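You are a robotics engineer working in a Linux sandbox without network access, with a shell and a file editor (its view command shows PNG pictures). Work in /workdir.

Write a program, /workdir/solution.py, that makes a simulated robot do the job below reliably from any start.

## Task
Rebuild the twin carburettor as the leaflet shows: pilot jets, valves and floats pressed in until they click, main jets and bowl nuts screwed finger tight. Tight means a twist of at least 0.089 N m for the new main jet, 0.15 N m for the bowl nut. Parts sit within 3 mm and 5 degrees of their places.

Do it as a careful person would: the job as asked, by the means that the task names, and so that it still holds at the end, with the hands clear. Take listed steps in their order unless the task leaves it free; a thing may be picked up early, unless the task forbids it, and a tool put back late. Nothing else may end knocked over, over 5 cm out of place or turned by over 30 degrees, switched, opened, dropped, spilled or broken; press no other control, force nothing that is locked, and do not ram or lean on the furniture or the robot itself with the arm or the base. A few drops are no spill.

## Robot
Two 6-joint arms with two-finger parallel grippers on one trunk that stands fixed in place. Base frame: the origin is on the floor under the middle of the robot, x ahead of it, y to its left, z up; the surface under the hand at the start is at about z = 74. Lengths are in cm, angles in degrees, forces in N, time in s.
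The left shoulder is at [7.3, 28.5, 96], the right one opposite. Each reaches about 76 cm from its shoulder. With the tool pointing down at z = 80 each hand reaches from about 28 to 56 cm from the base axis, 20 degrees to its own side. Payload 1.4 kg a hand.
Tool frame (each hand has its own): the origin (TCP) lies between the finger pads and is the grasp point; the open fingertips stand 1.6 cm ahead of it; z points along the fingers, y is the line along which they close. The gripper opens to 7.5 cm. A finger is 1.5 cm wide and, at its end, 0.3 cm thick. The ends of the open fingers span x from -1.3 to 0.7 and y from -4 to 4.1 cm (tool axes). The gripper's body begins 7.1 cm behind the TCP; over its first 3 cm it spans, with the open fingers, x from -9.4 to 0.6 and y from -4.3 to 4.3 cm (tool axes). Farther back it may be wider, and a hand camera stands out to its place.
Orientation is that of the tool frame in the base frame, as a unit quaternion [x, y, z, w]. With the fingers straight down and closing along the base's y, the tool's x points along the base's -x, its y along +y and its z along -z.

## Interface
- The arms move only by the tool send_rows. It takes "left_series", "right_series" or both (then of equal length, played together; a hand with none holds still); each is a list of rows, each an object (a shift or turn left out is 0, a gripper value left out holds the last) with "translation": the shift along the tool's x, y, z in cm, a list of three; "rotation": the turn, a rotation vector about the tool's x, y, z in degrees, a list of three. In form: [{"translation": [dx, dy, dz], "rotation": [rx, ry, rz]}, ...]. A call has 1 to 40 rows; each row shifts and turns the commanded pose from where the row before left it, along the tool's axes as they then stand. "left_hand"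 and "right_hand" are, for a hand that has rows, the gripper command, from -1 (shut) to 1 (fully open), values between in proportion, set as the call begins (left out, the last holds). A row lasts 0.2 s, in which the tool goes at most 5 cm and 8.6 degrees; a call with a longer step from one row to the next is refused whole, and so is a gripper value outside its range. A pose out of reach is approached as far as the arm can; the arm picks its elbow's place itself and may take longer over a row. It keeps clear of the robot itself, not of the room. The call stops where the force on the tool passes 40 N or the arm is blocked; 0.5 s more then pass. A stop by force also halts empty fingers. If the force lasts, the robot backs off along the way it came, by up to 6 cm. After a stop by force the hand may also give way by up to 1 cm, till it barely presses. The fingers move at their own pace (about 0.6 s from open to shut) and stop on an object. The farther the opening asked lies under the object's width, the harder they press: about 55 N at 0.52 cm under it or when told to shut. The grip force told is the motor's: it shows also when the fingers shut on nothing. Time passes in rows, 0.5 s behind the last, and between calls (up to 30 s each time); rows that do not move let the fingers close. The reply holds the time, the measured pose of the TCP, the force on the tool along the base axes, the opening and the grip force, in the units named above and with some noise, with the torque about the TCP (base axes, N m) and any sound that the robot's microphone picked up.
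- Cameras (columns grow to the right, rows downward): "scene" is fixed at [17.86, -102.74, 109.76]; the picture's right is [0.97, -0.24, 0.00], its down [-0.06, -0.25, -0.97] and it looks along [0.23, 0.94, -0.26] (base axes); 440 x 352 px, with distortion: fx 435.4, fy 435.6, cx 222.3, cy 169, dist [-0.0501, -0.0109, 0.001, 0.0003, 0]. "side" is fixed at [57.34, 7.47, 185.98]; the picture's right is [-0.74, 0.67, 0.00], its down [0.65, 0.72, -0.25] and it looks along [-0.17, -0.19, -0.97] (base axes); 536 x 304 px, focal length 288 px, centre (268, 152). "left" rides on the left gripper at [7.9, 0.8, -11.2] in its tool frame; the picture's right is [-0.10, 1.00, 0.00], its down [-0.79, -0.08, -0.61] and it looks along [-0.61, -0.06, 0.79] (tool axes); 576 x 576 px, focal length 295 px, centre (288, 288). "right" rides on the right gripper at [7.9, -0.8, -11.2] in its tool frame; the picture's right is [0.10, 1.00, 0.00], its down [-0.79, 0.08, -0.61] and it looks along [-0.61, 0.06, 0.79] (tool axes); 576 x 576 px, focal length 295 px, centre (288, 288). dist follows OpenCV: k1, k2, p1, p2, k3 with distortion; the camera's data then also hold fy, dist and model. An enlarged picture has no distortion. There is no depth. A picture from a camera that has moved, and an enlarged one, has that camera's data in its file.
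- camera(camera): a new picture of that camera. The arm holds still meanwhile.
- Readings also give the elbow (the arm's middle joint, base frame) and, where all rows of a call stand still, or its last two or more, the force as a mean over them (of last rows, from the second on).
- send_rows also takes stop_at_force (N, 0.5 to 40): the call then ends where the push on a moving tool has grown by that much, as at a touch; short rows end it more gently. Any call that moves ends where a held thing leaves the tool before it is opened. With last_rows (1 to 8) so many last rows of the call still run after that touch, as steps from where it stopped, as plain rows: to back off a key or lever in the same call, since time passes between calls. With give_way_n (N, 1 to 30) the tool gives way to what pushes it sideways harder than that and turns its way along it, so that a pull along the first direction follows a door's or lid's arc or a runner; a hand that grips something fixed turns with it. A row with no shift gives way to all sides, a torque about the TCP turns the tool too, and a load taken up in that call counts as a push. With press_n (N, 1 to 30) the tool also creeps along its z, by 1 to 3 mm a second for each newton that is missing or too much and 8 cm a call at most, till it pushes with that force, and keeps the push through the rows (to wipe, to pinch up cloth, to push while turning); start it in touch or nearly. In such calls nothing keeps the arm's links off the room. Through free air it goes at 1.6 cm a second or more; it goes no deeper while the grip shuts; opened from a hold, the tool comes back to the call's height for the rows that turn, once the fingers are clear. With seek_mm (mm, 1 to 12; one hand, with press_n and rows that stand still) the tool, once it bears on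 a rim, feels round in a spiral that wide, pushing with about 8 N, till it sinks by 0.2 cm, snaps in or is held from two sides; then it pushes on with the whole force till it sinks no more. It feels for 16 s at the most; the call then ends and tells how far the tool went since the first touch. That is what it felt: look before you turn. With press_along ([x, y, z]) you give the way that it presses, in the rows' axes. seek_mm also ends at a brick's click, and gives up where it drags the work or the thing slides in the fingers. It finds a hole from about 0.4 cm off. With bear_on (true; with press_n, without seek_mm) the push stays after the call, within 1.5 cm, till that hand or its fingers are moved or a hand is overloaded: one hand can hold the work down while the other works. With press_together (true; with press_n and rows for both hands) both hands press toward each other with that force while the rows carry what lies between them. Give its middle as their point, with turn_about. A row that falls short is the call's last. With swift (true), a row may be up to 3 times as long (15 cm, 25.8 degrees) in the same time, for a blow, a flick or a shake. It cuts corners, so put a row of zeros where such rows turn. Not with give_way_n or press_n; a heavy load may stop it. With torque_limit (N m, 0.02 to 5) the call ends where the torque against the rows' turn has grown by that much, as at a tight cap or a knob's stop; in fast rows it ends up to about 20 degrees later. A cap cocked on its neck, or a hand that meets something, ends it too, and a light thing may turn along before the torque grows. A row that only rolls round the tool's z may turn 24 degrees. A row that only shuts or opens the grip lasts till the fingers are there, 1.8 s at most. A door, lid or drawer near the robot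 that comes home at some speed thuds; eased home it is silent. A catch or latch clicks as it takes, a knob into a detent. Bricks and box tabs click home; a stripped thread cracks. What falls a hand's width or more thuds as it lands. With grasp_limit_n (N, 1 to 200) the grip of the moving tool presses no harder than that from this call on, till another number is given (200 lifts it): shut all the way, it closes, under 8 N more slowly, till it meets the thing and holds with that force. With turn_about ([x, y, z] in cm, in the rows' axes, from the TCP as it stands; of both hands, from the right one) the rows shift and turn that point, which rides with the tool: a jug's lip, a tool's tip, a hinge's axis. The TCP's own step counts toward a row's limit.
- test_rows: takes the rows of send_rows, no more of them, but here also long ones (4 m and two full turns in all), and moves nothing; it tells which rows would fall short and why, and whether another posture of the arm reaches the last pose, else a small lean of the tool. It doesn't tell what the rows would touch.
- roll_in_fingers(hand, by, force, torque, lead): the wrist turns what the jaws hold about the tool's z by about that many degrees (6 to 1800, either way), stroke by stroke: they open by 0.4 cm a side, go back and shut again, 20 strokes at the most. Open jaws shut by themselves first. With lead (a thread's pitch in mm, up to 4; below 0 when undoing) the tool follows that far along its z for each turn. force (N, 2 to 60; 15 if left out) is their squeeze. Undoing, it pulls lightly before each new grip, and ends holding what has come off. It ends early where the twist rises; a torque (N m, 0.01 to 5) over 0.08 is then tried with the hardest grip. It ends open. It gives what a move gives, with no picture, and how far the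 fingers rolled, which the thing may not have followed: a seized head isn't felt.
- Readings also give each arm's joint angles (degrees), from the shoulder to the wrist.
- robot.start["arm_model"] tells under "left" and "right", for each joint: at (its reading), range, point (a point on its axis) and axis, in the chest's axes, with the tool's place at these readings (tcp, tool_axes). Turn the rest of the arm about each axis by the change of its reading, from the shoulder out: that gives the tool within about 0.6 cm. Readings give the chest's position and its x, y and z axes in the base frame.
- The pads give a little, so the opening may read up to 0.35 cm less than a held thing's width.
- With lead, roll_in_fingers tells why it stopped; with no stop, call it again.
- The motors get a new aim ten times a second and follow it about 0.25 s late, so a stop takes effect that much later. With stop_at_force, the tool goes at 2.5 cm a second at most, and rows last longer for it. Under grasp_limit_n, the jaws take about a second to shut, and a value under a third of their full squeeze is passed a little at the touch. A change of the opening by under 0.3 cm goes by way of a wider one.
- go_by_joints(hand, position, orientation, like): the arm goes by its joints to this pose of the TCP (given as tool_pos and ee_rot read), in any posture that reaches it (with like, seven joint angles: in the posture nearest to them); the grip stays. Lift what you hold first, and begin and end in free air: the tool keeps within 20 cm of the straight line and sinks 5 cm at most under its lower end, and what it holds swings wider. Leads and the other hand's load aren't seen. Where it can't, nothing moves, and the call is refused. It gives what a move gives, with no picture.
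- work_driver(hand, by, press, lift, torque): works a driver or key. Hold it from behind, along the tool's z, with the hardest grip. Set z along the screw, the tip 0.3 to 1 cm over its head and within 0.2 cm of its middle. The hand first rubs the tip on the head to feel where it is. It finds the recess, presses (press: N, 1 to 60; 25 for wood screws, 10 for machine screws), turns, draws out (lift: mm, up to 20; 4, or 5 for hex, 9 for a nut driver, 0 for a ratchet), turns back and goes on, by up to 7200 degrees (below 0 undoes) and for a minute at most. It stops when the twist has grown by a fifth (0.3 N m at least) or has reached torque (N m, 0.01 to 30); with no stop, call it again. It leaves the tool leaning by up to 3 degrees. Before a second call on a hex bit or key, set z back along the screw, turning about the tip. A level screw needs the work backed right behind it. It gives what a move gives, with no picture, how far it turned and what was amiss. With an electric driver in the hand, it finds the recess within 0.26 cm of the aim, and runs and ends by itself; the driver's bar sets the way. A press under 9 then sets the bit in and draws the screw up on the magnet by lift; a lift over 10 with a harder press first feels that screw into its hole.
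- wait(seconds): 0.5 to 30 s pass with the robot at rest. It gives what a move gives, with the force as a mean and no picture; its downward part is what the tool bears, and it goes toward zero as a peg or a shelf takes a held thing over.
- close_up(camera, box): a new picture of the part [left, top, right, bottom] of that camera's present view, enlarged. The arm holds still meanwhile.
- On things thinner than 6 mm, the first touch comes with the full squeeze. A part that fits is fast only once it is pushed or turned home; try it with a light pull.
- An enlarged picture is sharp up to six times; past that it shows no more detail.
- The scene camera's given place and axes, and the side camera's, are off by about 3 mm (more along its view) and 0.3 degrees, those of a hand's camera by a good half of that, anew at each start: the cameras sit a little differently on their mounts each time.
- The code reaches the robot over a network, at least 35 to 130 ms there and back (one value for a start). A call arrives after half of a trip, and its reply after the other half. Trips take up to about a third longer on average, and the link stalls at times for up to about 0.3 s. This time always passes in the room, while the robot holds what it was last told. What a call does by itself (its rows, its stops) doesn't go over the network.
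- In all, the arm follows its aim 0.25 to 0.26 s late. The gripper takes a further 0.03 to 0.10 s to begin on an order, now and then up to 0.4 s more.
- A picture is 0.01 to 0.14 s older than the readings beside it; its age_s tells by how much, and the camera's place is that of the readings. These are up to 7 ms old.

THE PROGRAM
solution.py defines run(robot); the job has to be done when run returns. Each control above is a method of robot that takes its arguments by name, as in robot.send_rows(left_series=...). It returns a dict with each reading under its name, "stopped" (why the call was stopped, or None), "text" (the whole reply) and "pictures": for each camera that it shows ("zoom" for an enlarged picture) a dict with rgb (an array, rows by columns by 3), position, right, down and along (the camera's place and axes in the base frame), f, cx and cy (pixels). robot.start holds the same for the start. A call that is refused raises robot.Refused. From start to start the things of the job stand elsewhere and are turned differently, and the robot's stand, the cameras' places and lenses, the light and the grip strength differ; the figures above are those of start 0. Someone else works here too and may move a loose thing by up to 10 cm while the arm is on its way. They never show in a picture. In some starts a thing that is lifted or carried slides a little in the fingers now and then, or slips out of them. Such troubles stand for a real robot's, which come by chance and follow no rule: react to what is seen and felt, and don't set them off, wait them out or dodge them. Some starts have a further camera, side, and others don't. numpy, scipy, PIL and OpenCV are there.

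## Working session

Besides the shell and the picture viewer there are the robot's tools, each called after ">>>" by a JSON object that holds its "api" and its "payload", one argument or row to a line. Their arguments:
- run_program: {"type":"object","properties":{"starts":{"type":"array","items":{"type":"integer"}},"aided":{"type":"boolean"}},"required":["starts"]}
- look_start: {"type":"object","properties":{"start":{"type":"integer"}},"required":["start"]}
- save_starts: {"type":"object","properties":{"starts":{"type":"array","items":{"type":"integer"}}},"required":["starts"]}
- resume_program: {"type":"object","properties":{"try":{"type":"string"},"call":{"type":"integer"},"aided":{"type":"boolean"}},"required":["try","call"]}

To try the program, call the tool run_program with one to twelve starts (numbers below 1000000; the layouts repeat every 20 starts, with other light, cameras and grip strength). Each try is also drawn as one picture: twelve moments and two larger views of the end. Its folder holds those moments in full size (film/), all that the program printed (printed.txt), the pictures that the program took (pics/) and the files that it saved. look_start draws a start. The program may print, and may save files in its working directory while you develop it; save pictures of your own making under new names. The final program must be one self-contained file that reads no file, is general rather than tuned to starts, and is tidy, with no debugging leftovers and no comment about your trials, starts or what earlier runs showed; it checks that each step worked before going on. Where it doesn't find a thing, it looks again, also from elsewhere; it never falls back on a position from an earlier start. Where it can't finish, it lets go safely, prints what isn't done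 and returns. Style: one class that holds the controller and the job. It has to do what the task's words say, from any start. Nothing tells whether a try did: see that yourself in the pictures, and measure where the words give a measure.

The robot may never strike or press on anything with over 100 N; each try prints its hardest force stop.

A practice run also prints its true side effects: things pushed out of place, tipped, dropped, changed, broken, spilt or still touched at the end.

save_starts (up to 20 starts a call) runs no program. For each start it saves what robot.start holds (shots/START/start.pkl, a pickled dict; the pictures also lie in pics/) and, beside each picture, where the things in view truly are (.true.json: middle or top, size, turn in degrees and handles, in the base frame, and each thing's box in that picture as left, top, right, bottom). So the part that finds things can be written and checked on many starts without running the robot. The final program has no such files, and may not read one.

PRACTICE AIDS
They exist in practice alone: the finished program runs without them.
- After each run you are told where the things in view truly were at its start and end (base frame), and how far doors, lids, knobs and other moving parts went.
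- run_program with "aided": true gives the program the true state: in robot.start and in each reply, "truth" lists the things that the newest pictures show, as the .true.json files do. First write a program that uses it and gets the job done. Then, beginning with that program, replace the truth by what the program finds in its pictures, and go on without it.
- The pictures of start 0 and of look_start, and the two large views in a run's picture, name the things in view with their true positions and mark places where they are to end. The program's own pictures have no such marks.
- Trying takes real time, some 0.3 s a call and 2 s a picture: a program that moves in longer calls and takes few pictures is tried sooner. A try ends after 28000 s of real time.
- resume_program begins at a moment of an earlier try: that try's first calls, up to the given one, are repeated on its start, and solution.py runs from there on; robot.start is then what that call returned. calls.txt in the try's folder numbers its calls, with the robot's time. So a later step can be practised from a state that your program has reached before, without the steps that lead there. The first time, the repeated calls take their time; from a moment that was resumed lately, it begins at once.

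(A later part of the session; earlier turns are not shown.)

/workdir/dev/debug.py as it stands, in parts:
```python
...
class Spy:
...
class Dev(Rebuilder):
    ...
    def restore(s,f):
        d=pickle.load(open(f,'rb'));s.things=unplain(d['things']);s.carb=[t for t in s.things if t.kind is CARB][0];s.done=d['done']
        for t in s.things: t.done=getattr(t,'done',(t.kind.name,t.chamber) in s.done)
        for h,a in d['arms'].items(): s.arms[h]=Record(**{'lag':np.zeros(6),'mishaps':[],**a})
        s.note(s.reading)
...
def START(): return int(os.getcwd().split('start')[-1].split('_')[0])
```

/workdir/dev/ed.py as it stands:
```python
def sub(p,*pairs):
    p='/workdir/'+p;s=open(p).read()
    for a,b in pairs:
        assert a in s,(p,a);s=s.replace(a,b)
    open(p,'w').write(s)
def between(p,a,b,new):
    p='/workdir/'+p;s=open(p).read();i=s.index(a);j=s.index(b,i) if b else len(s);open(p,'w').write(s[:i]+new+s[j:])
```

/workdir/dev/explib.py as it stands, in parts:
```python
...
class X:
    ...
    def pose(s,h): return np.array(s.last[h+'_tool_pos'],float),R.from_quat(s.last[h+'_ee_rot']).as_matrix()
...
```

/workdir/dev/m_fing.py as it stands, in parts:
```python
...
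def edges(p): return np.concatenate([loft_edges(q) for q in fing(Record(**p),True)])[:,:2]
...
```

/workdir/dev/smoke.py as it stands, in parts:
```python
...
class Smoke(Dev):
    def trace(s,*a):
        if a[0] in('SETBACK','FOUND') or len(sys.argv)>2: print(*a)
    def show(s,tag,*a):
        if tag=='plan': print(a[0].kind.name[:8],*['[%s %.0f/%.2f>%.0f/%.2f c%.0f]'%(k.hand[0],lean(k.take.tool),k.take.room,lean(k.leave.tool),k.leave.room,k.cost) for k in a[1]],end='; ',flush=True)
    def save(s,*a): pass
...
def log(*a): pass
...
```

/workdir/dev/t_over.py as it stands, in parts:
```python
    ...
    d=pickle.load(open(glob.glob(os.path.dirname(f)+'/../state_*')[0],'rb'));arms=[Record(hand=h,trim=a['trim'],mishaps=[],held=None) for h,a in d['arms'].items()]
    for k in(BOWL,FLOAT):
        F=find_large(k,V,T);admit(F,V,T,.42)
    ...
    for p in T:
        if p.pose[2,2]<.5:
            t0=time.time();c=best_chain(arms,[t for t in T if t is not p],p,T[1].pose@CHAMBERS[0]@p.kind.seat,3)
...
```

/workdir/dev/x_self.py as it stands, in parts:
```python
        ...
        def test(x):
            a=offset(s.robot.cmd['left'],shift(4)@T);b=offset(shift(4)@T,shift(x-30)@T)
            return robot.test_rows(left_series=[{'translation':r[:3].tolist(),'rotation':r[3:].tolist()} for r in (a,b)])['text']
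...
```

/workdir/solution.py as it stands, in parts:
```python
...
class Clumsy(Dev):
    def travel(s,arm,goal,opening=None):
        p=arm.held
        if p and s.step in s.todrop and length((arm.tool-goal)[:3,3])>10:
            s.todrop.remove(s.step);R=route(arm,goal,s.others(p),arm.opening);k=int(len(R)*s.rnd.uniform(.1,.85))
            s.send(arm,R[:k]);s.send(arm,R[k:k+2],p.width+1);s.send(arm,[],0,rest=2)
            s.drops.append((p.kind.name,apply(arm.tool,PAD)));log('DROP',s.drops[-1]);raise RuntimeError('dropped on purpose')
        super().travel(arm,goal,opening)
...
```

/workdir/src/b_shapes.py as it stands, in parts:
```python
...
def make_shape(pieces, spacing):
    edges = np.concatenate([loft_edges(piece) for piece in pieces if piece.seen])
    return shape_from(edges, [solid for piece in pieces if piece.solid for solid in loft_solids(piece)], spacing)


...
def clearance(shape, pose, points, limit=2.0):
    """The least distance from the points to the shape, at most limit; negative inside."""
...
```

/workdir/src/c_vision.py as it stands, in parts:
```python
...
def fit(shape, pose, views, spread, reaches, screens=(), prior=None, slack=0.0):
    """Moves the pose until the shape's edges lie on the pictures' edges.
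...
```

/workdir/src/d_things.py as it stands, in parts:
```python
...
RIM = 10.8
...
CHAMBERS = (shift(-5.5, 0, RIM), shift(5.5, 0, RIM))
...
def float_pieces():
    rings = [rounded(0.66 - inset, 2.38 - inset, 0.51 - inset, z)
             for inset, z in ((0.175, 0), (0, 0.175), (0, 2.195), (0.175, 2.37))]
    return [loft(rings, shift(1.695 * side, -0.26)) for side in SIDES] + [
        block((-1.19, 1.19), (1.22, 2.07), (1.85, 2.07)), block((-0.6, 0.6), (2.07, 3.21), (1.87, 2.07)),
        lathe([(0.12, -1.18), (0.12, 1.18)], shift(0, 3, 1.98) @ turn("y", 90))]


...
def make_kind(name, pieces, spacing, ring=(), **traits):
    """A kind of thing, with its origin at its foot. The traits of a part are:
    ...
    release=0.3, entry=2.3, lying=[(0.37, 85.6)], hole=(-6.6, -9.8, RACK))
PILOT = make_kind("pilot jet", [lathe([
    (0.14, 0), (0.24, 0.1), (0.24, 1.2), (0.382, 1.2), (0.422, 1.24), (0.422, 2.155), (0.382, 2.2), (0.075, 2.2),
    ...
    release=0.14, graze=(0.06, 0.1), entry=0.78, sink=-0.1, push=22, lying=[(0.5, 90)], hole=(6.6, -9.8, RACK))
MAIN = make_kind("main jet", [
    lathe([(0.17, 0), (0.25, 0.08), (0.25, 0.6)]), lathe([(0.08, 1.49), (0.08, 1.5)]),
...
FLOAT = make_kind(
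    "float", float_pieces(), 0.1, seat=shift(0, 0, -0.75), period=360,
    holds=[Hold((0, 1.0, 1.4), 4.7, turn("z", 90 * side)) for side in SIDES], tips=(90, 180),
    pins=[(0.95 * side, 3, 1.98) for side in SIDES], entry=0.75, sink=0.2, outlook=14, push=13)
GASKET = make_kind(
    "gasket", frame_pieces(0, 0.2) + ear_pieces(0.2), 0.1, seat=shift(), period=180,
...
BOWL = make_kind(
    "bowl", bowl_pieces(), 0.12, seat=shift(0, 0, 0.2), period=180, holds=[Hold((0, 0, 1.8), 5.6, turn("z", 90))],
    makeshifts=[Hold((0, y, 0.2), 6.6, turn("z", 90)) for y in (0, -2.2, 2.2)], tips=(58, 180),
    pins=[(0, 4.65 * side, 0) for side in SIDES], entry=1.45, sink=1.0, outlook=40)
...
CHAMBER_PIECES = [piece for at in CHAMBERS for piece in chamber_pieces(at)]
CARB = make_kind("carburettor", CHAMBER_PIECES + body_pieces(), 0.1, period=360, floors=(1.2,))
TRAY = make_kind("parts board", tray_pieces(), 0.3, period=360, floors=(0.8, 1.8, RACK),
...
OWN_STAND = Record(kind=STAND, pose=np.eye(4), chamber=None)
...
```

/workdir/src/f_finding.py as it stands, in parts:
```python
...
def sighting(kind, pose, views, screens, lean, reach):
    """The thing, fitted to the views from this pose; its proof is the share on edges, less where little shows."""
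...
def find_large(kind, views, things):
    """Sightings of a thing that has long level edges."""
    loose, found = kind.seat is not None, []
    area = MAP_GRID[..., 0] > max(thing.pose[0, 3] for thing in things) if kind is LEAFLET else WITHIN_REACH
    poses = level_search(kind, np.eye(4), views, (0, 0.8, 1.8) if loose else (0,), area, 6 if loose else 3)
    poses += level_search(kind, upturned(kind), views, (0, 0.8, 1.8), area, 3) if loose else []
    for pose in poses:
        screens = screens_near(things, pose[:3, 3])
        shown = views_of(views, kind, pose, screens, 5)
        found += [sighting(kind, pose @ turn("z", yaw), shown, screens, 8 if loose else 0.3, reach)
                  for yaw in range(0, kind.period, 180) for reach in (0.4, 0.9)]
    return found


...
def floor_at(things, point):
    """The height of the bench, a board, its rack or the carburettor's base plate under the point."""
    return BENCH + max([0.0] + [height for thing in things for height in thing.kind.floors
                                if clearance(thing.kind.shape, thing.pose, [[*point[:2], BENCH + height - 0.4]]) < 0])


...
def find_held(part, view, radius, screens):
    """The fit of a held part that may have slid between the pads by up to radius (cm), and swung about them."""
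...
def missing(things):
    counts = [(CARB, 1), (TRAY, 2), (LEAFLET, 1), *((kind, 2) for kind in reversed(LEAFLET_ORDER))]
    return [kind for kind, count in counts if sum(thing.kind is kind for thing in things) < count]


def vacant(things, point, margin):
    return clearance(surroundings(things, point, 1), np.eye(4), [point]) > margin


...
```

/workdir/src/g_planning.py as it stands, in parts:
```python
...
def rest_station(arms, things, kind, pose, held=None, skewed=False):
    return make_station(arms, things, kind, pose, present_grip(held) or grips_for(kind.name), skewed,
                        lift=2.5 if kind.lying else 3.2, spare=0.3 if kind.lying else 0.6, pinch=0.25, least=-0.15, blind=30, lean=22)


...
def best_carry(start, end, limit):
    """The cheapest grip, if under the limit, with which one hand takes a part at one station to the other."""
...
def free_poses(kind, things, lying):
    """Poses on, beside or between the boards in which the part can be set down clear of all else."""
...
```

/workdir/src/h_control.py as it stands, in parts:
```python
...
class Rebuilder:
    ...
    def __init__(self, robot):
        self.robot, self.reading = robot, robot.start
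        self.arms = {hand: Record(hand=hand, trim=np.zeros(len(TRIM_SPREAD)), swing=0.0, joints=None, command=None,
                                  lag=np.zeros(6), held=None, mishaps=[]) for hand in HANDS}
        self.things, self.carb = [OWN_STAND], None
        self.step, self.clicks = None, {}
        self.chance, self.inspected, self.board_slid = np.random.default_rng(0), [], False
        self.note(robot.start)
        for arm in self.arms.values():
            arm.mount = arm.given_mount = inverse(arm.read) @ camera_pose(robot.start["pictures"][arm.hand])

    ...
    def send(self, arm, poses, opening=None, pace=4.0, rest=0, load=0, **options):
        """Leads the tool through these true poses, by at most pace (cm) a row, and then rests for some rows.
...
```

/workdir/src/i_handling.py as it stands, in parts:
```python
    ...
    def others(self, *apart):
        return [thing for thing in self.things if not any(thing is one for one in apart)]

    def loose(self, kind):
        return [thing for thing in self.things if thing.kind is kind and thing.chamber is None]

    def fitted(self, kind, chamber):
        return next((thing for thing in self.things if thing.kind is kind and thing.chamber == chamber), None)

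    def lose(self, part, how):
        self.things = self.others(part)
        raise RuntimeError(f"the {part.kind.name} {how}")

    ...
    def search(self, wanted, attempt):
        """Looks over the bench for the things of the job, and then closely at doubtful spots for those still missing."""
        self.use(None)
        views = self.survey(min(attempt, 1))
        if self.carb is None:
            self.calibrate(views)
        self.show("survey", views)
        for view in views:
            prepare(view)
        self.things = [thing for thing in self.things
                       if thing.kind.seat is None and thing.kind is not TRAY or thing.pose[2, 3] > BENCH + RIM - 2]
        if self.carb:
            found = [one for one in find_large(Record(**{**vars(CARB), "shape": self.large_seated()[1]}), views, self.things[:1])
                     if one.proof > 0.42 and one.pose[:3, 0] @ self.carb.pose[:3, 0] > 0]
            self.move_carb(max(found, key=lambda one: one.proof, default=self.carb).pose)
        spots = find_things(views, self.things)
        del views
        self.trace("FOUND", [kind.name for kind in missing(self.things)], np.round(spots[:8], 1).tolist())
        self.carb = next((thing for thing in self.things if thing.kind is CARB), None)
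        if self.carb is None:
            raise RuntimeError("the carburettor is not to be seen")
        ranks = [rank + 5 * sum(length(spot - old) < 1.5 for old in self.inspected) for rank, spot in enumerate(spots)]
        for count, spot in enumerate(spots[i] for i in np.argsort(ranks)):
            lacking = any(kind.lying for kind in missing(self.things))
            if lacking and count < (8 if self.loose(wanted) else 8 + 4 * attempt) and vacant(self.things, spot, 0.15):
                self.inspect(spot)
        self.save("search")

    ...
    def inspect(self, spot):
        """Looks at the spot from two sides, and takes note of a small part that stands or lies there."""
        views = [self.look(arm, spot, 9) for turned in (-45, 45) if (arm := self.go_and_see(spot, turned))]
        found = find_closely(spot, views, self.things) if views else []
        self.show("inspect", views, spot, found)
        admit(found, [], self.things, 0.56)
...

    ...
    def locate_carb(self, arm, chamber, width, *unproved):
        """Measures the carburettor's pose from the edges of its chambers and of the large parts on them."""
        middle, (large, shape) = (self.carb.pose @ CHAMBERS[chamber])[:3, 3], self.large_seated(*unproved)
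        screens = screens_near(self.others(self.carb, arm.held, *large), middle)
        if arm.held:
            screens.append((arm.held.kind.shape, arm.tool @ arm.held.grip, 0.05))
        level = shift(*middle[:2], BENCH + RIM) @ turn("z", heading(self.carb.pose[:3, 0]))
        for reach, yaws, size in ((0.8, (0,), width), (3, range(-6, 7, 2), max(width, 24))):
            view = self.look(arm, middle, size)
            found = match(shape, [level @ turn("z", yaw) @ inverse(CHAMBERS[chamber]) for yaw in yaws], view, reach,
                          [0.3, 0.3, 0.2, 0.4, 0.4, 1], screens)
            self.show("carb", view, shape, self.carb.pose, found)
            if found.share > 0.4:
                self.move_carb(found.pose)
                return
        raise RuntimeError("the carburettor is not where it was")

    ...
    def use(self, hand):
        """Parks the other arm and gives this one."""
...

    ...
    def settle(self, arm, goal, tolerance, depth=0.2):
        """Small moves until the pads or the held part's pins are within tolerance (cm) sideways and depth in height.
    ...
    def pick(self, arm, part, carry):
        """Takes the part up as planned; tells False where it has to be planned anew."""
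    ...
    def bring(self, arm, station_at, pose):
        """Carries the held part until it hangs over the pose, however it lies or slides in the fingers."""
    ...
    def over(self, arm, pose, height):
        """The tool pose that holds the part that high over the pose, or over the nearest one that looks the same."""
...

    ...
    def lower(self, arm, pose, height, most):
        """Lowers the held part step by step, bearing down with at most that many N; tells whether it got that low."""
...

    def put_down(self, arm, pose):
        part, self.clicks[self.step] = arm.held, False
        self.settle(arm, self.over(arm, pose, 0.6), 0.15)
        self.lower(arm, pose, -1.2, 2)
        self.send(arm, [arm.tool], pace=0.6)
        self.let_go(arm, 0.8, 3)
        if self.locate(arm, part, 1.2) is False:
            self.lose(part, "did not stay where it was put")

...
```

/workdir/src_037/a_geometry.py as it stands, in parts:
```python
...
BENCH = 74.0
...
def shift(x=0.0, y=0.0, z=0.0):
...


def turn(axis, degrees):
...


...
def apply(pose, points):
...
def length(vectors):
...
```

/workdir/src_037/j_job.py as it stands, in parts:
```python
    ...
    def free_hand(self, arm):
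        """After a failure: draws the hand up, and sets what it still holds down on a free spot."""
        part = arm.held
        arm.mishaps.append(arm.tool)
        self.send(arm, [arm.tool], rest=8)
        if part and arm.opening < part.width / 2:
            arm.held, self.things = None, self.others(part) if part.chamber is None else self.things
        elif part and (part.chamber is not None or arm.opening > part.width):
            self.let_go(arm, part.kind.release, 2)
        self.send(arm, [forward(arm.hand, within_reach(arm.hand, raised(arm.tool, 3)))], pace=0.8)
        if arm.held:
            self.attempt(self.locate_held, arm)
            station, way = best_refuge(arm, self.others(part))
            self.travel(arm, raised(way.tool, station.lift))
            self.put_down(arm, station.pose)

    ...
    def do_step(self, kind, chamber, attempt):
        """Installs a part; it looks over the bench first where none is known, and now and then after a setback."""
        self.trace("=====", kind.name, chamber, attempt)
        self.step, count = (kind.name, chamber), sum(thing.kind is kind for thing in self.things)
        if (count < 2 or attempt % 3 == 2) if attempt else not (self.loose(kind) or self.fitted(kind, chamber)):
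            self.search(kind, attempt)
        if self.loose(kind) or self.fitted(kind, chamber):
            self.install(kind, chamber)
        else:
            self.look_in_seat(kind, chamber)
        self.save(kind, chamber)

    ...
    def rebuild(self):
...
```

```bash
cd /workdir; cat > /tmp/e.py <<'E'
exec(open('/workdir/dev/ed.py').read())
sub('src/d_things.py',('''GASKET = make_kind(''','''FLOAT_HINGE = make_shape(float_pieces()[2:], 0.05)
GASKET = make_kind('''))
sub('src/f_finding.py',('''        found += [sighting(kind, pose @ turn("z", yaw), shown, screens, 8 if loose else 0.3, reach)
                  for yaw in range(0, kind.period, 180) for reach in (0.4, 0.9)]
''','''        for yaw, reach in itertools.product(range(0, kind.period, 180), (0.4, 0.9)):
            one = sighting(kind, pose @ turn("z", yaw), shown, screens, 8 if loose else 0.3, reach)
            if kind is FLOAT:
                hinge = fit(FLOAT_HINGE, one.pose, shown, [0] * 6, (0.12, 0.08), [(kind.shape, one.pose, -0.03)], slack=0.06)
                one.proof = min(one.proof, hinge.share + 0.15) - 0.06 * (pose[2, 2] < 0)
            found.append(one)
'''),('''"""Sightings of a thing that has long level edges."""''','''"""Sightings of a thing that has long level edges. Only its hinge tells which way up a float is."""'''))
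sub('dev/t_over.py',("if p.pose[2,2]<.5:","if p.pose[2,2]<-5:"),("for k in(BOWL,FLOAT):","for k in(FLOAT,):"))
E
python /tmp/e.py; python dev/t_over.py 14 7 0 > /tmp/o1 & python dev/t_over.py 9 18 3; wait; cat /tmp/o1; cat dev/t_find.py
```

```text
9 float [48.0, 28.9, 76.0] 0 proofs up/down [0.0, 0.0]
9 float [43.5, -11.7, 75.2] 0 proofs up/down [0.55, 0.27]
18 float [31.3, 32.4, 75.2] 180 proofs up/down [0.35, 0.66]
18 float [26.5, -17.1, 75.2] 0 proofs up/down [0.7, 0.28]
3 float [46.5, 30.0, 75.2] 0 proofs up/down [0.7, 0.35]
3 float [33.8, -19.7, 75.2] 0 proofs up/down [0.72, 0.3]
14 float [34.3, 9.0, 75.2] 0 proofs up/down [0.68, 0.32]
14 float [36.8, -6.6, 75.2] 0 proofs up/down [0.65, 0.35]
7 float [34.9, 15.2, 76.0] 0 proofs up/down [0.69, 0.3]
7 float [40.5, -57.6, 75.2] 0 proofs up/down [0.68, 0.44]
0 float [46.6, 0.7, 75.9] 14 proofs up/down [0.65, 0.33]
0 float [6.9, -15.9, 7.5] 90 proofs up/down [0.0, 0.0]
exec(open('/workdir/dev/off.py').read())
def aligned(S,things):
    A=[];B=[]
    for g in things:
        if g.kind.name in('gasket','bowl','float'):
            A.append(min((t['centre'] for t in S.truth if NAMES.get(t['name']) is g.kind),key=lambda c:length(c-middle_of(g)))[:2]);B.append(middle_of(g)[:2])
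    M=cv2.estimateAffinePartial2D(np.array(A),np.array(B))[0]
    return [Record(kind=NAMES[t['name']],c=np.r_[M@np.r_[t['centre'][:2],1],t['centre'][2]],tilt=t['tilt'],yaw=t['yaw']) for t in S.truth if t['name'] in NAMES and t['name']!='twin carburettor']
for s in map(int,sys.argv[1:]):
    S=survey(s);things=[Record(kind=STAND,pose=np.eye(4),chamber=None)];t=time.time();[prepare(v) for v in S.views];P=find_things(S.views,things);T=aligned(S,things)
    o='%d %.0fs missing %s; min %s;'%(s,time.time()-t,[k.name for k in missing(things)],' '.join('%.0f'%(100*min([t.proof for t in things if t.kind is k]+[1])) for k in LEAFLET_ORDER))
    for t in things[5:]:
        if t.kind is not NUT and not any(g.kind is t.kind and length(g.c-middle_of(t))<.6 for g in T): o+=' extra %s %s %.2f;'%(t.kind.name,middle_of(t).round(),t.proof)
    for g in T:
        if not any(g.kind is t.kind and length(g.c-middle_of(t))<.6 for t in things): o+=' LOST %s rank %s;'%(g.kind.name,[i for i,p in enumerate(P) if length((p-g.c)[:2])<1.6])
    print(o,resource.getrusage(0).ru_maxrss//1024,flush=True)
    pickle.dump([(t.kind.name,t.pose) for t in things],open('/workdir/dev/found/%d.p'%s,'wb'))
```

```bash
cd /workdir; cat > /tmp/e.py <<'E'
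exec(open('/workdir/dev/ed.py').read())
sub('src/f_finding.py',(" - 0.06 * (pose[2, 2] < 0)",""),
('''"""The height of the bench, a board, its rack or the carburettor's base plate under the point."""''','''"""The height of the bench, a board, its rack, the carburettor's base plate or a chamber under the point."""'''),
('''                                if clearance(thing.kind.shape, thing.pose, [[*point[:2], BENCH + height - 0.4]]) < 0])''',
'''                                if BENCH + height < point[2] + 5
                                and clearance(thing.kind.shape, thing.pose, [[*point[:2], BENCH + height - 0.3]]) < 0])'''))
sub('src/d_things.py',("floors=(1.2,))","floors=(1.2, RIM - 0.8))"))
between('src/i_handling.py',"        ranks = [rank + 5","        self.save(\"search\")",'''        self.outdated = False
        ranks = [rank + 5 * sum(length(spot - old) < 1.5 for old in self.inspected) for rank, spot in enumerate(spots)]
        spots = [spots[i] for i in np.argsort(ranks)[:8 + 4 * attempt]]
        nooks = [apply(self.carb.pose @ at, (x, y, -0.3)) for at in CHAMBERS for x in (-1.7, 1.7) for y in (-2.2, 0, 2)]
        for count, spot in enumerate(spots[:8] + nooks * (attempt % 2) + spots[8:]):
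            lacking = any(kind.lying and (count < 8 or kind is wanted) for kind in missing(self.things))
            if lacking and vacant(self.things, spot, 0.15):
                self.inspect(spot)
''')
sub('src/i_handling.py',
('''        raise RuntimeError("the carburettor is not where it was")''','''        self.outdated = True
        raise RuntimeError("the carburettor is not where it was")'''),
('''    def put_down(self, arm, pose):
        part, self.clicks[self.step] = arm.held, False
        self.settle(arm, self.over(arm, pose, 0.6), 0.15)
        self.lower(arm, pose, -1.2, 2)
''','''    def put_down(self, arm, pose, by_feel=False):
        part, self.clicks[self.step] = arm.held, False
        if not by_feel:
            self.settle(arm, self.over(arm, pose, 0.6), 0.15)
        self.lower(arm, pose, -3 if by_feel else -1.2, 2)
'''))
sub('src/j_job.py',("self.put_down(arm, station.pose)","self.put_down(arm, station.pose, by_feel=True)"),
('''        if (count < 2 or attempt % 3 == 2) if attempt else not (self.loose(kind) or self.fitted(kind, chamber)):
''','''        if self.outdated or attempt % 3 == 2 or count < (2 if attempt else chamber + 1):
'''))
sub('src/h_control.py',("self.things, self.carb = [OWN_STAND], None","self.things, self.carb, self.outdated = [OWN_STAND], None, True"))
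E
python /tmp/e.py
cat > dev/x_full.py <<'E'
import traceback
RESUME=None;MAXFAILS=7;UNTIL=2700
TESTS={69:('bowl',(105,)),78:('float',(90,180)),85:('pilot jet',0),87:('main jet',0),92:('bowl',(105,))}
class Clumsy(Dev):
    def insert(s,arm,ch):
        if s.test and s.step==(s.test[0],1):
            s.test=None;s.send(arm,[shift(*s.carb.pose[:3,0]*1.7)@arm.tool]);s.send(arm,[],arm.held.width+1,rest=2);s.send(arm,[],0,rest=2);raise RuntimeError('dropped on purpose')
        super().insert(arm,ch)
    def do_step(s,kind,ch,n):
        if s.reading['clock']>UNTIL and n: raise Exception('too late')
        if s.test and s.test[1] and (kind.name,ch)==(s.test[0],1):
            s.step=(kind.name,ch);degs=s.test[1];s.test=None;part=s.loose(kind)[0]
            for deg in degs:
                old=kind.tips;kind.tips=(deg,);P=[p for p in free_poses(kind,s.others(part),True) if p[2,2]<.9];kind.tips=old
                a=rest_station(s.arms.values(),s.others(part),kind,part.pose);c=None
                for p in P: c=best_carry(a,rest_station(s.arms.values(),s.others(part),kind,p),c.cost if c else 150) or c
                s.show('plan',part,[c]);arm=s.use(c.hand);s.pick(arm,part,c);s.bring(arm,rest_station,c.end.pose);s.put_down(arm,c.end.pose)
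            s.lose(part,'overturned on purpose')
        return super().do_step(kind,ch,n)
def run(robot):
    s=Clumsy(Spy(robot,int(RESUME.split('state_')[1][:4]) if RESUME else 0));s.done=[];s.test=TESTS.get(START())
    try:
        if RESUME: s.restore(RESUME)
        s.rebuild()
    except Exception: log('CRASH',traceback.format_exc())
    s.trace('END',len(set(s.done)),'cpu',time.process_time(),'mem',resource.getrusage(0).ru_maxrss//1024)
E
python dev/build.py dev/x_full.py; python dev/lint.py; cat dev/smoke.py; (python dev/t_find.py 0 1 2 3 4 5 6 7 8 9 > /tmp/o1 &  python dev/t_find.py 10 11 12 13 14 15 16 17 18 19 > /tmp/o2; wait); cat /tmp/o1 /tmp/o2
```

```text
2406 lines
unused __getattr__
unused from_truth
unused yaw_of
# offline smoke test: fake robot that follows its rows; survey replaced by a saved one, fits accept the expected pose
exec(open('/workdir/dev/off.py').read())
S=int(sys.argv[1]);MAXFAILS=3;JOINT_DRAG=JOINT_DRAG*0;dragged=lambda *a:np.zeros(6)
class Fake:
    class Refused(Exception): pass
    def __init__(s):
        s.start=pickle.load(open('/workdir/shots/%d/start.pkl'%S,'rb'));s.start.pop('truth',0);s.o={k:v for k,v in s.start.items() if k!='pictures'};s.turned=0
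    def send_rows(s,**k):
        o=dict(s.o,stopped=None,text='')
        for h in HANDS:
            if h+'_series' not in k: continue
            T=shift(*o[h+'_tool_pos']);T[:3,:3]=Rotation.from_quat(o[h+'_ee_rot']).as_matrix();arm=R.arms[h]
            for r in k[h+'_series']: T=nudged(T,r['translation']+r['rotation'])
            if arm.held and arm.held.chamber is None:
                P=true_tool(h,arm.trim,backward(h,T),arm.swing)@arm.held.grip;low=apply(P,arm.held.kind.cloud)[:,2].min()-floor_at(R.things,P[:3,3])
                if low<0 and T[2,3]<o[h+'_tool_pos'][2]: T=raised(T,-low)
            o[h+'_tool_pos'],o[h+'_ee_rot']=T[:3,3],Rotation.from_matrix(T[:3,:3]).as_quat()
            if h+'_hand' in k: o[h+'_opening']=max((k[h+'_hand']+1)*3.75,getattr(s,'width',0)-.1)
            if arm.held and arm.held.kind.push and len(k[h+'_series'])>3 and not any(k[h+'_series'][-3]['translation']): o['text']='heard: snap'
            o[h+'_ft_torque']=[0,0,1]
            if 'torque_limit' in k:
                s.turned+=1
                if s.turned%4>1: o.update({'stopped':'torque grew',h+'_tool_pos':s.o[h+'_tool_pos'],h+'_ee_rot':s.o[h+'_ee_rot']})
        s.o=o;return o
    def close_up(s,camera,box): raise Exception('no pictures')
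class Smoke(Dev):
    def trace(s,*a):
        if a[0] in('SETBACK','FOUND') or len(sys.argv)>2: print(*a)
    def show(s,tag,*a):
        if tag=='plan': print(a[0].kind.name[:8],*['[%s %.0f/%.2f>%.0f/%.2f c%.0f]'%(k.hand[0],lean(k.take.tool),k.take.room,lean(k.leave.tool),k.leave.room,k.cost) for k in a[1]],end='; ',flush=True)
    def save(s,*a): pass
    def survey(s,x): return survey(S).views
    def look(s,arm,point,width):
        v=s.placed(Record(hand=arm.hand,rgb=np.zeros((576,576,3),np.uint8)+np.uint8([9,99,9]),f=295,cache={},swing=arm.swing,centre=np.array([288,288]),opening=arm.opening,joints=arm.joints));return v
    def inspect(s,spot):
        for n,p in pickle.load(open('/workdir/dev/found/all%d.p'%S,'rb'))[0]:
            if KINDS[n].lying and p[2,2]<.7: admit([Record(kind=KINDS[n],pose=p,chamber=None,done=False,proof=1)],[],s.things,.5)
def match(shape,poses,*a): return Record(pose=poses[0],share=.7,length=99)
def log(*a): pass
R=Smoke(Spy(Fake()));R.done=[];g=R.grasp
def grasp(arm,part,w,f): R.robot.r.width=w;g(arm,part,w,f)
R.grasp=grasp;R.rebuild();print(S,R.robot.n,'calls',time.process_time())
0 20s missing []; min 60 64 58 60 68 73 62 64; 236
1 20s missing []; min 62 70 62 59 66 77 63 69; 252
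2 20s missing []; min 58 68 65 58 66 74 60 68; 265
3 20s missing []; min 59 65 63 62 70 75 62 59; 265
4 24s missing ['pilot jet']; min 63 71 55 63 67 76 66 69; LOST pilot jet rank [0]; 265
5 20s missing []; min 65 70 63 62 65 79 65 69; 265
6 25s missing ['emulsion tube']; min 58 69 60 60 67 73 54 68; LOST emulsion tube rank [0, 1]; 265
7 20s missing []; min 65 69 64 61 70 77 65 68; 265
8 27s missing ['float valve']; min 60 66 65 58 63 76 61 66; LOST float valve rank [1]; 273
9 21s missing []; min 60 68 62 58 64 75 61 64; 273
10 27s missing ['bowl nut']; min 53 66 59 57 62 75 57 65; 238
11 23s missing ['float valve']; min 57 64 65 62 63 76 60 69; LOST float valve rank [0]; 252
12 23s missing ['pilot jet']; min 63 73 65 64 67 78 68 63; LOST pilot jet rank [0]; 263
13 20s missing []; min 57 69 61 58 61 74 59 68; 263
14 21s missing []; min 59 68 60 60 64 73 56 66; 263
15 32s missing ['bowl nut', 'float valve']; min 64 64 63 60 68 76 63 66; LOST float valve rank [2]; 263
16 25s missing ['float valve']; min 62 54 64 55 58 72 57 56; LOST float valve rank [0]; 263
17 26s missing ['float valve']; min 58 71 65 64 70 76 65 67; LOST float valve rank [0]; 263
18 21s missing []; min 67 65 54 62 68 74 57 63; 263
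19 48s missing ['bowl nut', 'float valve', 'pilot jet', 'emulsion tube']; min 62 70 63 58 62 70 60 61; LOST emulsion tube rank [0]; LOST pilot jet rank [4]; LOST float valve rank [2]; 263
```

```bash
cd /workdir && ls && wc -c src/* && cat dev/smoke.py && cat dev/x_full.py && cat dev/build.py
```

```text
dev
pics
runs
shots
solution.py
src
src_026
src_027
src_033
src_034
src_037
start0
  7897 src/a_geometry.py
  5791 src/b_shapes.py
  8684 src/c_vision.py
 14258 src/d_things.py
  4599 src/e_calibration.py
 22189 src/f_finding.py
 19280 src/g_planning.py
  8599 src/h_control.py
 25107 src/i_handling.py
  6112 src/j_job.py
122516 total
# offline smoke test: fake robot that follows its rows; survey replaced by a saved one, fits accept the expected pose
exec(open('/workdir/dev/off.py').read())
S=int(sys.argv[1]);MAXFAILS=3;JOINT_DRAG=JOINT_DRAG*0;dragged=lambda *a:np.zeros(6)
class Fake:
    class Refused(Exception): pass
    def __init__(s):
        s.start=pickle.load(open('/workdir/shots/%d/start.pkl'%S,'rb'));s.start.pop('truth',0);s.o={k:v for k,v in s.start.items() if k!='pictures'};s.turned=0
    def send_rows(s,**k):
        o=dict(s.o,stopped=None,text='')
        for h in HANDS:
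            if h+'_series' not in k: continue
            T=shift(*o[h+'_tool_pos']);T[:3,:3]=Rotation.from_quat(o[h+'_ee_rot']).as_matrix();arm=R.arms[h]
            for r in k[h+'_series']: T=nudged(T,r['translation']+r['rotation'])
            if arm.held and arm.held.chamber is None:
                P=true_tool(h,arm.trim,backward(h,T),arm.swing)@arm.held.grip;low=apply(P,arm.held.kind.cloud)[:,2].min()-floor_at(R.things,P[:3,3])
                if low<0 and T[2,3]<o[h+'_tool_pos'][2]: T=raised(T,-low)
            o[h+'_tool_pos'],o[h+'_ee_rot']=T[:3,3],Rotation.from_matrix(T[:3,:3]).as_quat()
            if h+'_hand' in k: o[h+'_opening']=max((k[h+'_hand']+1)*3.75,getattr(s,'width',0)-.1)
            if arm.held and arm.held.kind.push and len(k[h+'_series'])>3 and not any(k[h+'_series'][-3]['translation']): o['text']='heard: snap'
            o[h+'_ft_torque']=[0,0,1]
            if 'torque_limit' in k:
                s.turned+=1
                if s.turned%4>1: o.update({'stopped':'torque grew',h+'_tool_pos':s.o[h+'_tool_pos'],h+'_ee_rot':s.o[h+'_ee_rot']})
        s.o=o;return o
    def close_up(s,camera,box): raise Exception('no pictures')
class Smoke(Dev):
    def trace(s,*a):
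        if a[0] in('SETBACK','FOUND') or len(sys.argv)>2: print(*a)
    def show(s,tag,*a):
        if tag=='plan': print(a[0].kind.name[:8],*['[%s %.0f/%.2f>%.0f/%.2f c%.0f]'%(k.hand[0],lean(k.take.tool),k.take.room,lean(k.leave.tool),k.leave.room,k.cost) for k in a[1]],end='; ',flush=True)
    def save(s,*a): pass
    def survey(s,x): return survey(S).views
    def look(s,arm,point,width):
        v=s.placed(Record(hand=arm.hand,rgb=np.zeros((576,576,3),np.uint8)+np.uint8([9,99,9]),f=295,cache={},swing=arm.swing,centre=np.array([288,288]),opening=arm.opening,joints=arm.joints));return v
    def inspect(s,spot):
        for n,p in pickle.load(open('/workdir/dev/found/all%d.p'%S,'rb'))[0]:
            if KINDS[n].lying and p[2,2]<.7: admit([Record(kind=KINDS[n],pose=p,chamber=None,done=False,proof=1)],[],s.things,.5)
def match(shape,poses,*a): return Record(pose=poses[0],share=.7,length=99)
def log(*a): pass
R=Smoke(Spy(Fake()));R.done=[];g=R.grasp
def grasp(arm,part,w,f): R.robot.r.width=w;g(arm,part,w,f)
R.grasp=grasp;R.rebuild();print(S,R.robot.n,'calls',time.process_time())
import traceback
RESUME=None;MAXFAILS=7;UNTIL=2700
TESTS={69:('bowl',(105,)),78:('float',(90,180)),85:('pilot jet',0),87:('main jet',0),92:('bowl',(105,))}
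class Clumsy(Dev):
    def insert(s,arm,ch):
        if s.test and s.step==(s.test[0],1):
            s.test=None;s.send(arm,[shift(*s.carb.pose[:3,0]*1.7)@arm.tool]);s.send(arm,[],arm.held.width+1,rest=2);s.send(arm,[],0,rest=2);raise RuntimeError('dropped on purpose')
        super().insert(arm,ch)
    def do_step(s,kind,ch,n):
        if s.reading['clock']>UNTIL and n: raise Exception('too late')
        if s.test and s.test[1] and (kind.name,ch)==(s.test[0],1):
            s.step=(kind.name,ch);degs=s.test[1];s.test=None;part=s.loose(kind)[0]
            for deg in degs:
                old=kind.tips;kind.tips=(deg,);P=[p for p in free_poses(kind,s.others(part),True) if p[2,2]<.9];kind.tips=old
                a=rest_station(s.arms.values(),s.others(part),kind,part.pose);c=None
                for p in P: c=best_carry(a,rest_station(s.arms.values(),s.others(part),kind,p),c.cost if c else 150) or c
                s.show('plan',part,[c]);arm=s.use(c.hand);s.pick(arm,part,c);s.bring(arm,rest_station,c.end.pose);s.put_down(arm,c.end.pose)
            s.lose(part,'overturned on purpose')
        return super().do_step(kind,ch,n)
def run(robot):
    s=Clumsy(Spy(robot,int(RESUME.split('state_')[1][:4]) if RESUME else 0));s.done=[];s.test=TESTS.get(START())
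    try:
        if RESUME: s.restore(RESUME)
        s.rebuild()
    except Exception: log('CRASH',traceback.format_exc())
    s.trace('END',len(set(s.done)),'cpu',time.process_time(),'mem',resource.getrusage(0).ru_maxrss//1024)
import sys,glob,re
parts=[re.sub(r'^from [a-z]_\w+ import \*\n','',open(f).read(),flags=re.M) for f in sorted(glob.glob('src/*.py'))]
s=''
for p in parts:
    p=p.strip('\n')+'\n';s+=('' if not s else '\n' if p.startswith('    ') else '\n\n')+p
if len(sys.argv)>1:
    s="import os\nfor k in('OMP','OPENBLAS'): os.environ[k+'_NUM_THREADS']='1'\n"+s+'\n\n'+open('dev/debug.py').read()+''.join('\n\n'+open(f).read() for f in sys.argv[1:] if f!='-')
else: s=''.join(l for l in s.splitlines(True) if not re.match(r'\s*(self\.)?(trace|show|save)\(',l))
open('solution.py','w').write(s);compile(s,'solution.py','exec');print(len(s.splitlines()),'lines')
```

```bash
cd /workdir && python - <<'E'
s=open('dev/smoke.py').read()
if 'def find_held' not in s:
    s=s.replace("def log(*a): pass","def find_held(part,view,*a): return Record(pose=view.tool@part.grip,share=.7,length=99)\ndef log(*a): pass")
open('dev/smoke.py','w').write(s)
E
(timeout 500 python dev/smoke.py 3 2>&1 | tail -c 1500 &  timeout 500 python dev/smoke.py 4 2>&1 | tail -c 1500; wait)
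```

```text
FOUND [] []
emulsion [r 30/0.15>30/0.01 c9]; emulsion [r 20/1.50>20/0.05 c5]; pilot je [r 35/1.35>35/0.20 c9]; pilot je [r 10/0.49>10/0.13 c5]; float va [r 35/0.54>35/-0.03 c20]; float va [r 15/1.05>15/0.05 c8]; main jet [r 30/0.15>30/0.07 c9]; main jet [r 20/0.17>20/0.08 c7]; float [l 40/0.94>40/0.13 c13]; float [r 10/1.01>10/1.01 c4] [r 20/0.95>20/0.18 c6]; float [r 20/1.50>20/0.18 c6]; gasket [l 40/0.65>40/-0.03 c13]; gasket [r 10/0.79>10/-0.03 c9]; bowl [l 45/1.10>40/0.32 c11]; bowl [r 20/1.23>20/0.37 c5]; bowl nut [l 40/1.50>40/0.26 c8]; bowl nut [r 20/1.50>20/0.26 c4]; The carburettor is rebuilt.
3 426 calls 96.725950016
FOUND ['pilot jet'] [[18.9, 12.3, 76.2], [47.1, 39.6, 74.6], [41.7, -4.8, 74.6], [49.8, -57.6, 74.6], [46.5, -59.1, 74.6], [53.4, -17.4, 74.6], [23.1, 3.3, 74.6], [38.7, -3.6, 74.6]]
emulsion [r 10/1.50>10/0.10 c4]; emulsion [r -30/0.77>-30/-0.02 c13]; pilot je [r 20/0.29>20/0.22 c6]; FOUND [] []
pilot je [r 10/0.19>10/0.20 c5]; float va [l 5/1.10>5/0.11 c7]; float va [r 5/1.09>5/0.11 c7]; main jet [l -10/0.13>-10/0.13 c8]; main jet [r -10/0.13>-10/0.13 c8]; float [l -0/0.24>0/0.33 c6]; float [r -0/1.27>10/0.24 c6]; gasket [l 10/0.73>10/-0.03 c8]; gasket [r 10/0.74>10/-0.03 c8]; bowl [l 10/1.32>10/0.41 c5]; bowl [r 10/1.23>10/0.41 c5]; bowl nut [l 10/0.50>10/0.28 c4]; bowl nut [r 10/1.50>10/0.28 c3]; The carburettor is rebuilt.
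4 413 calls 113.299804441
```

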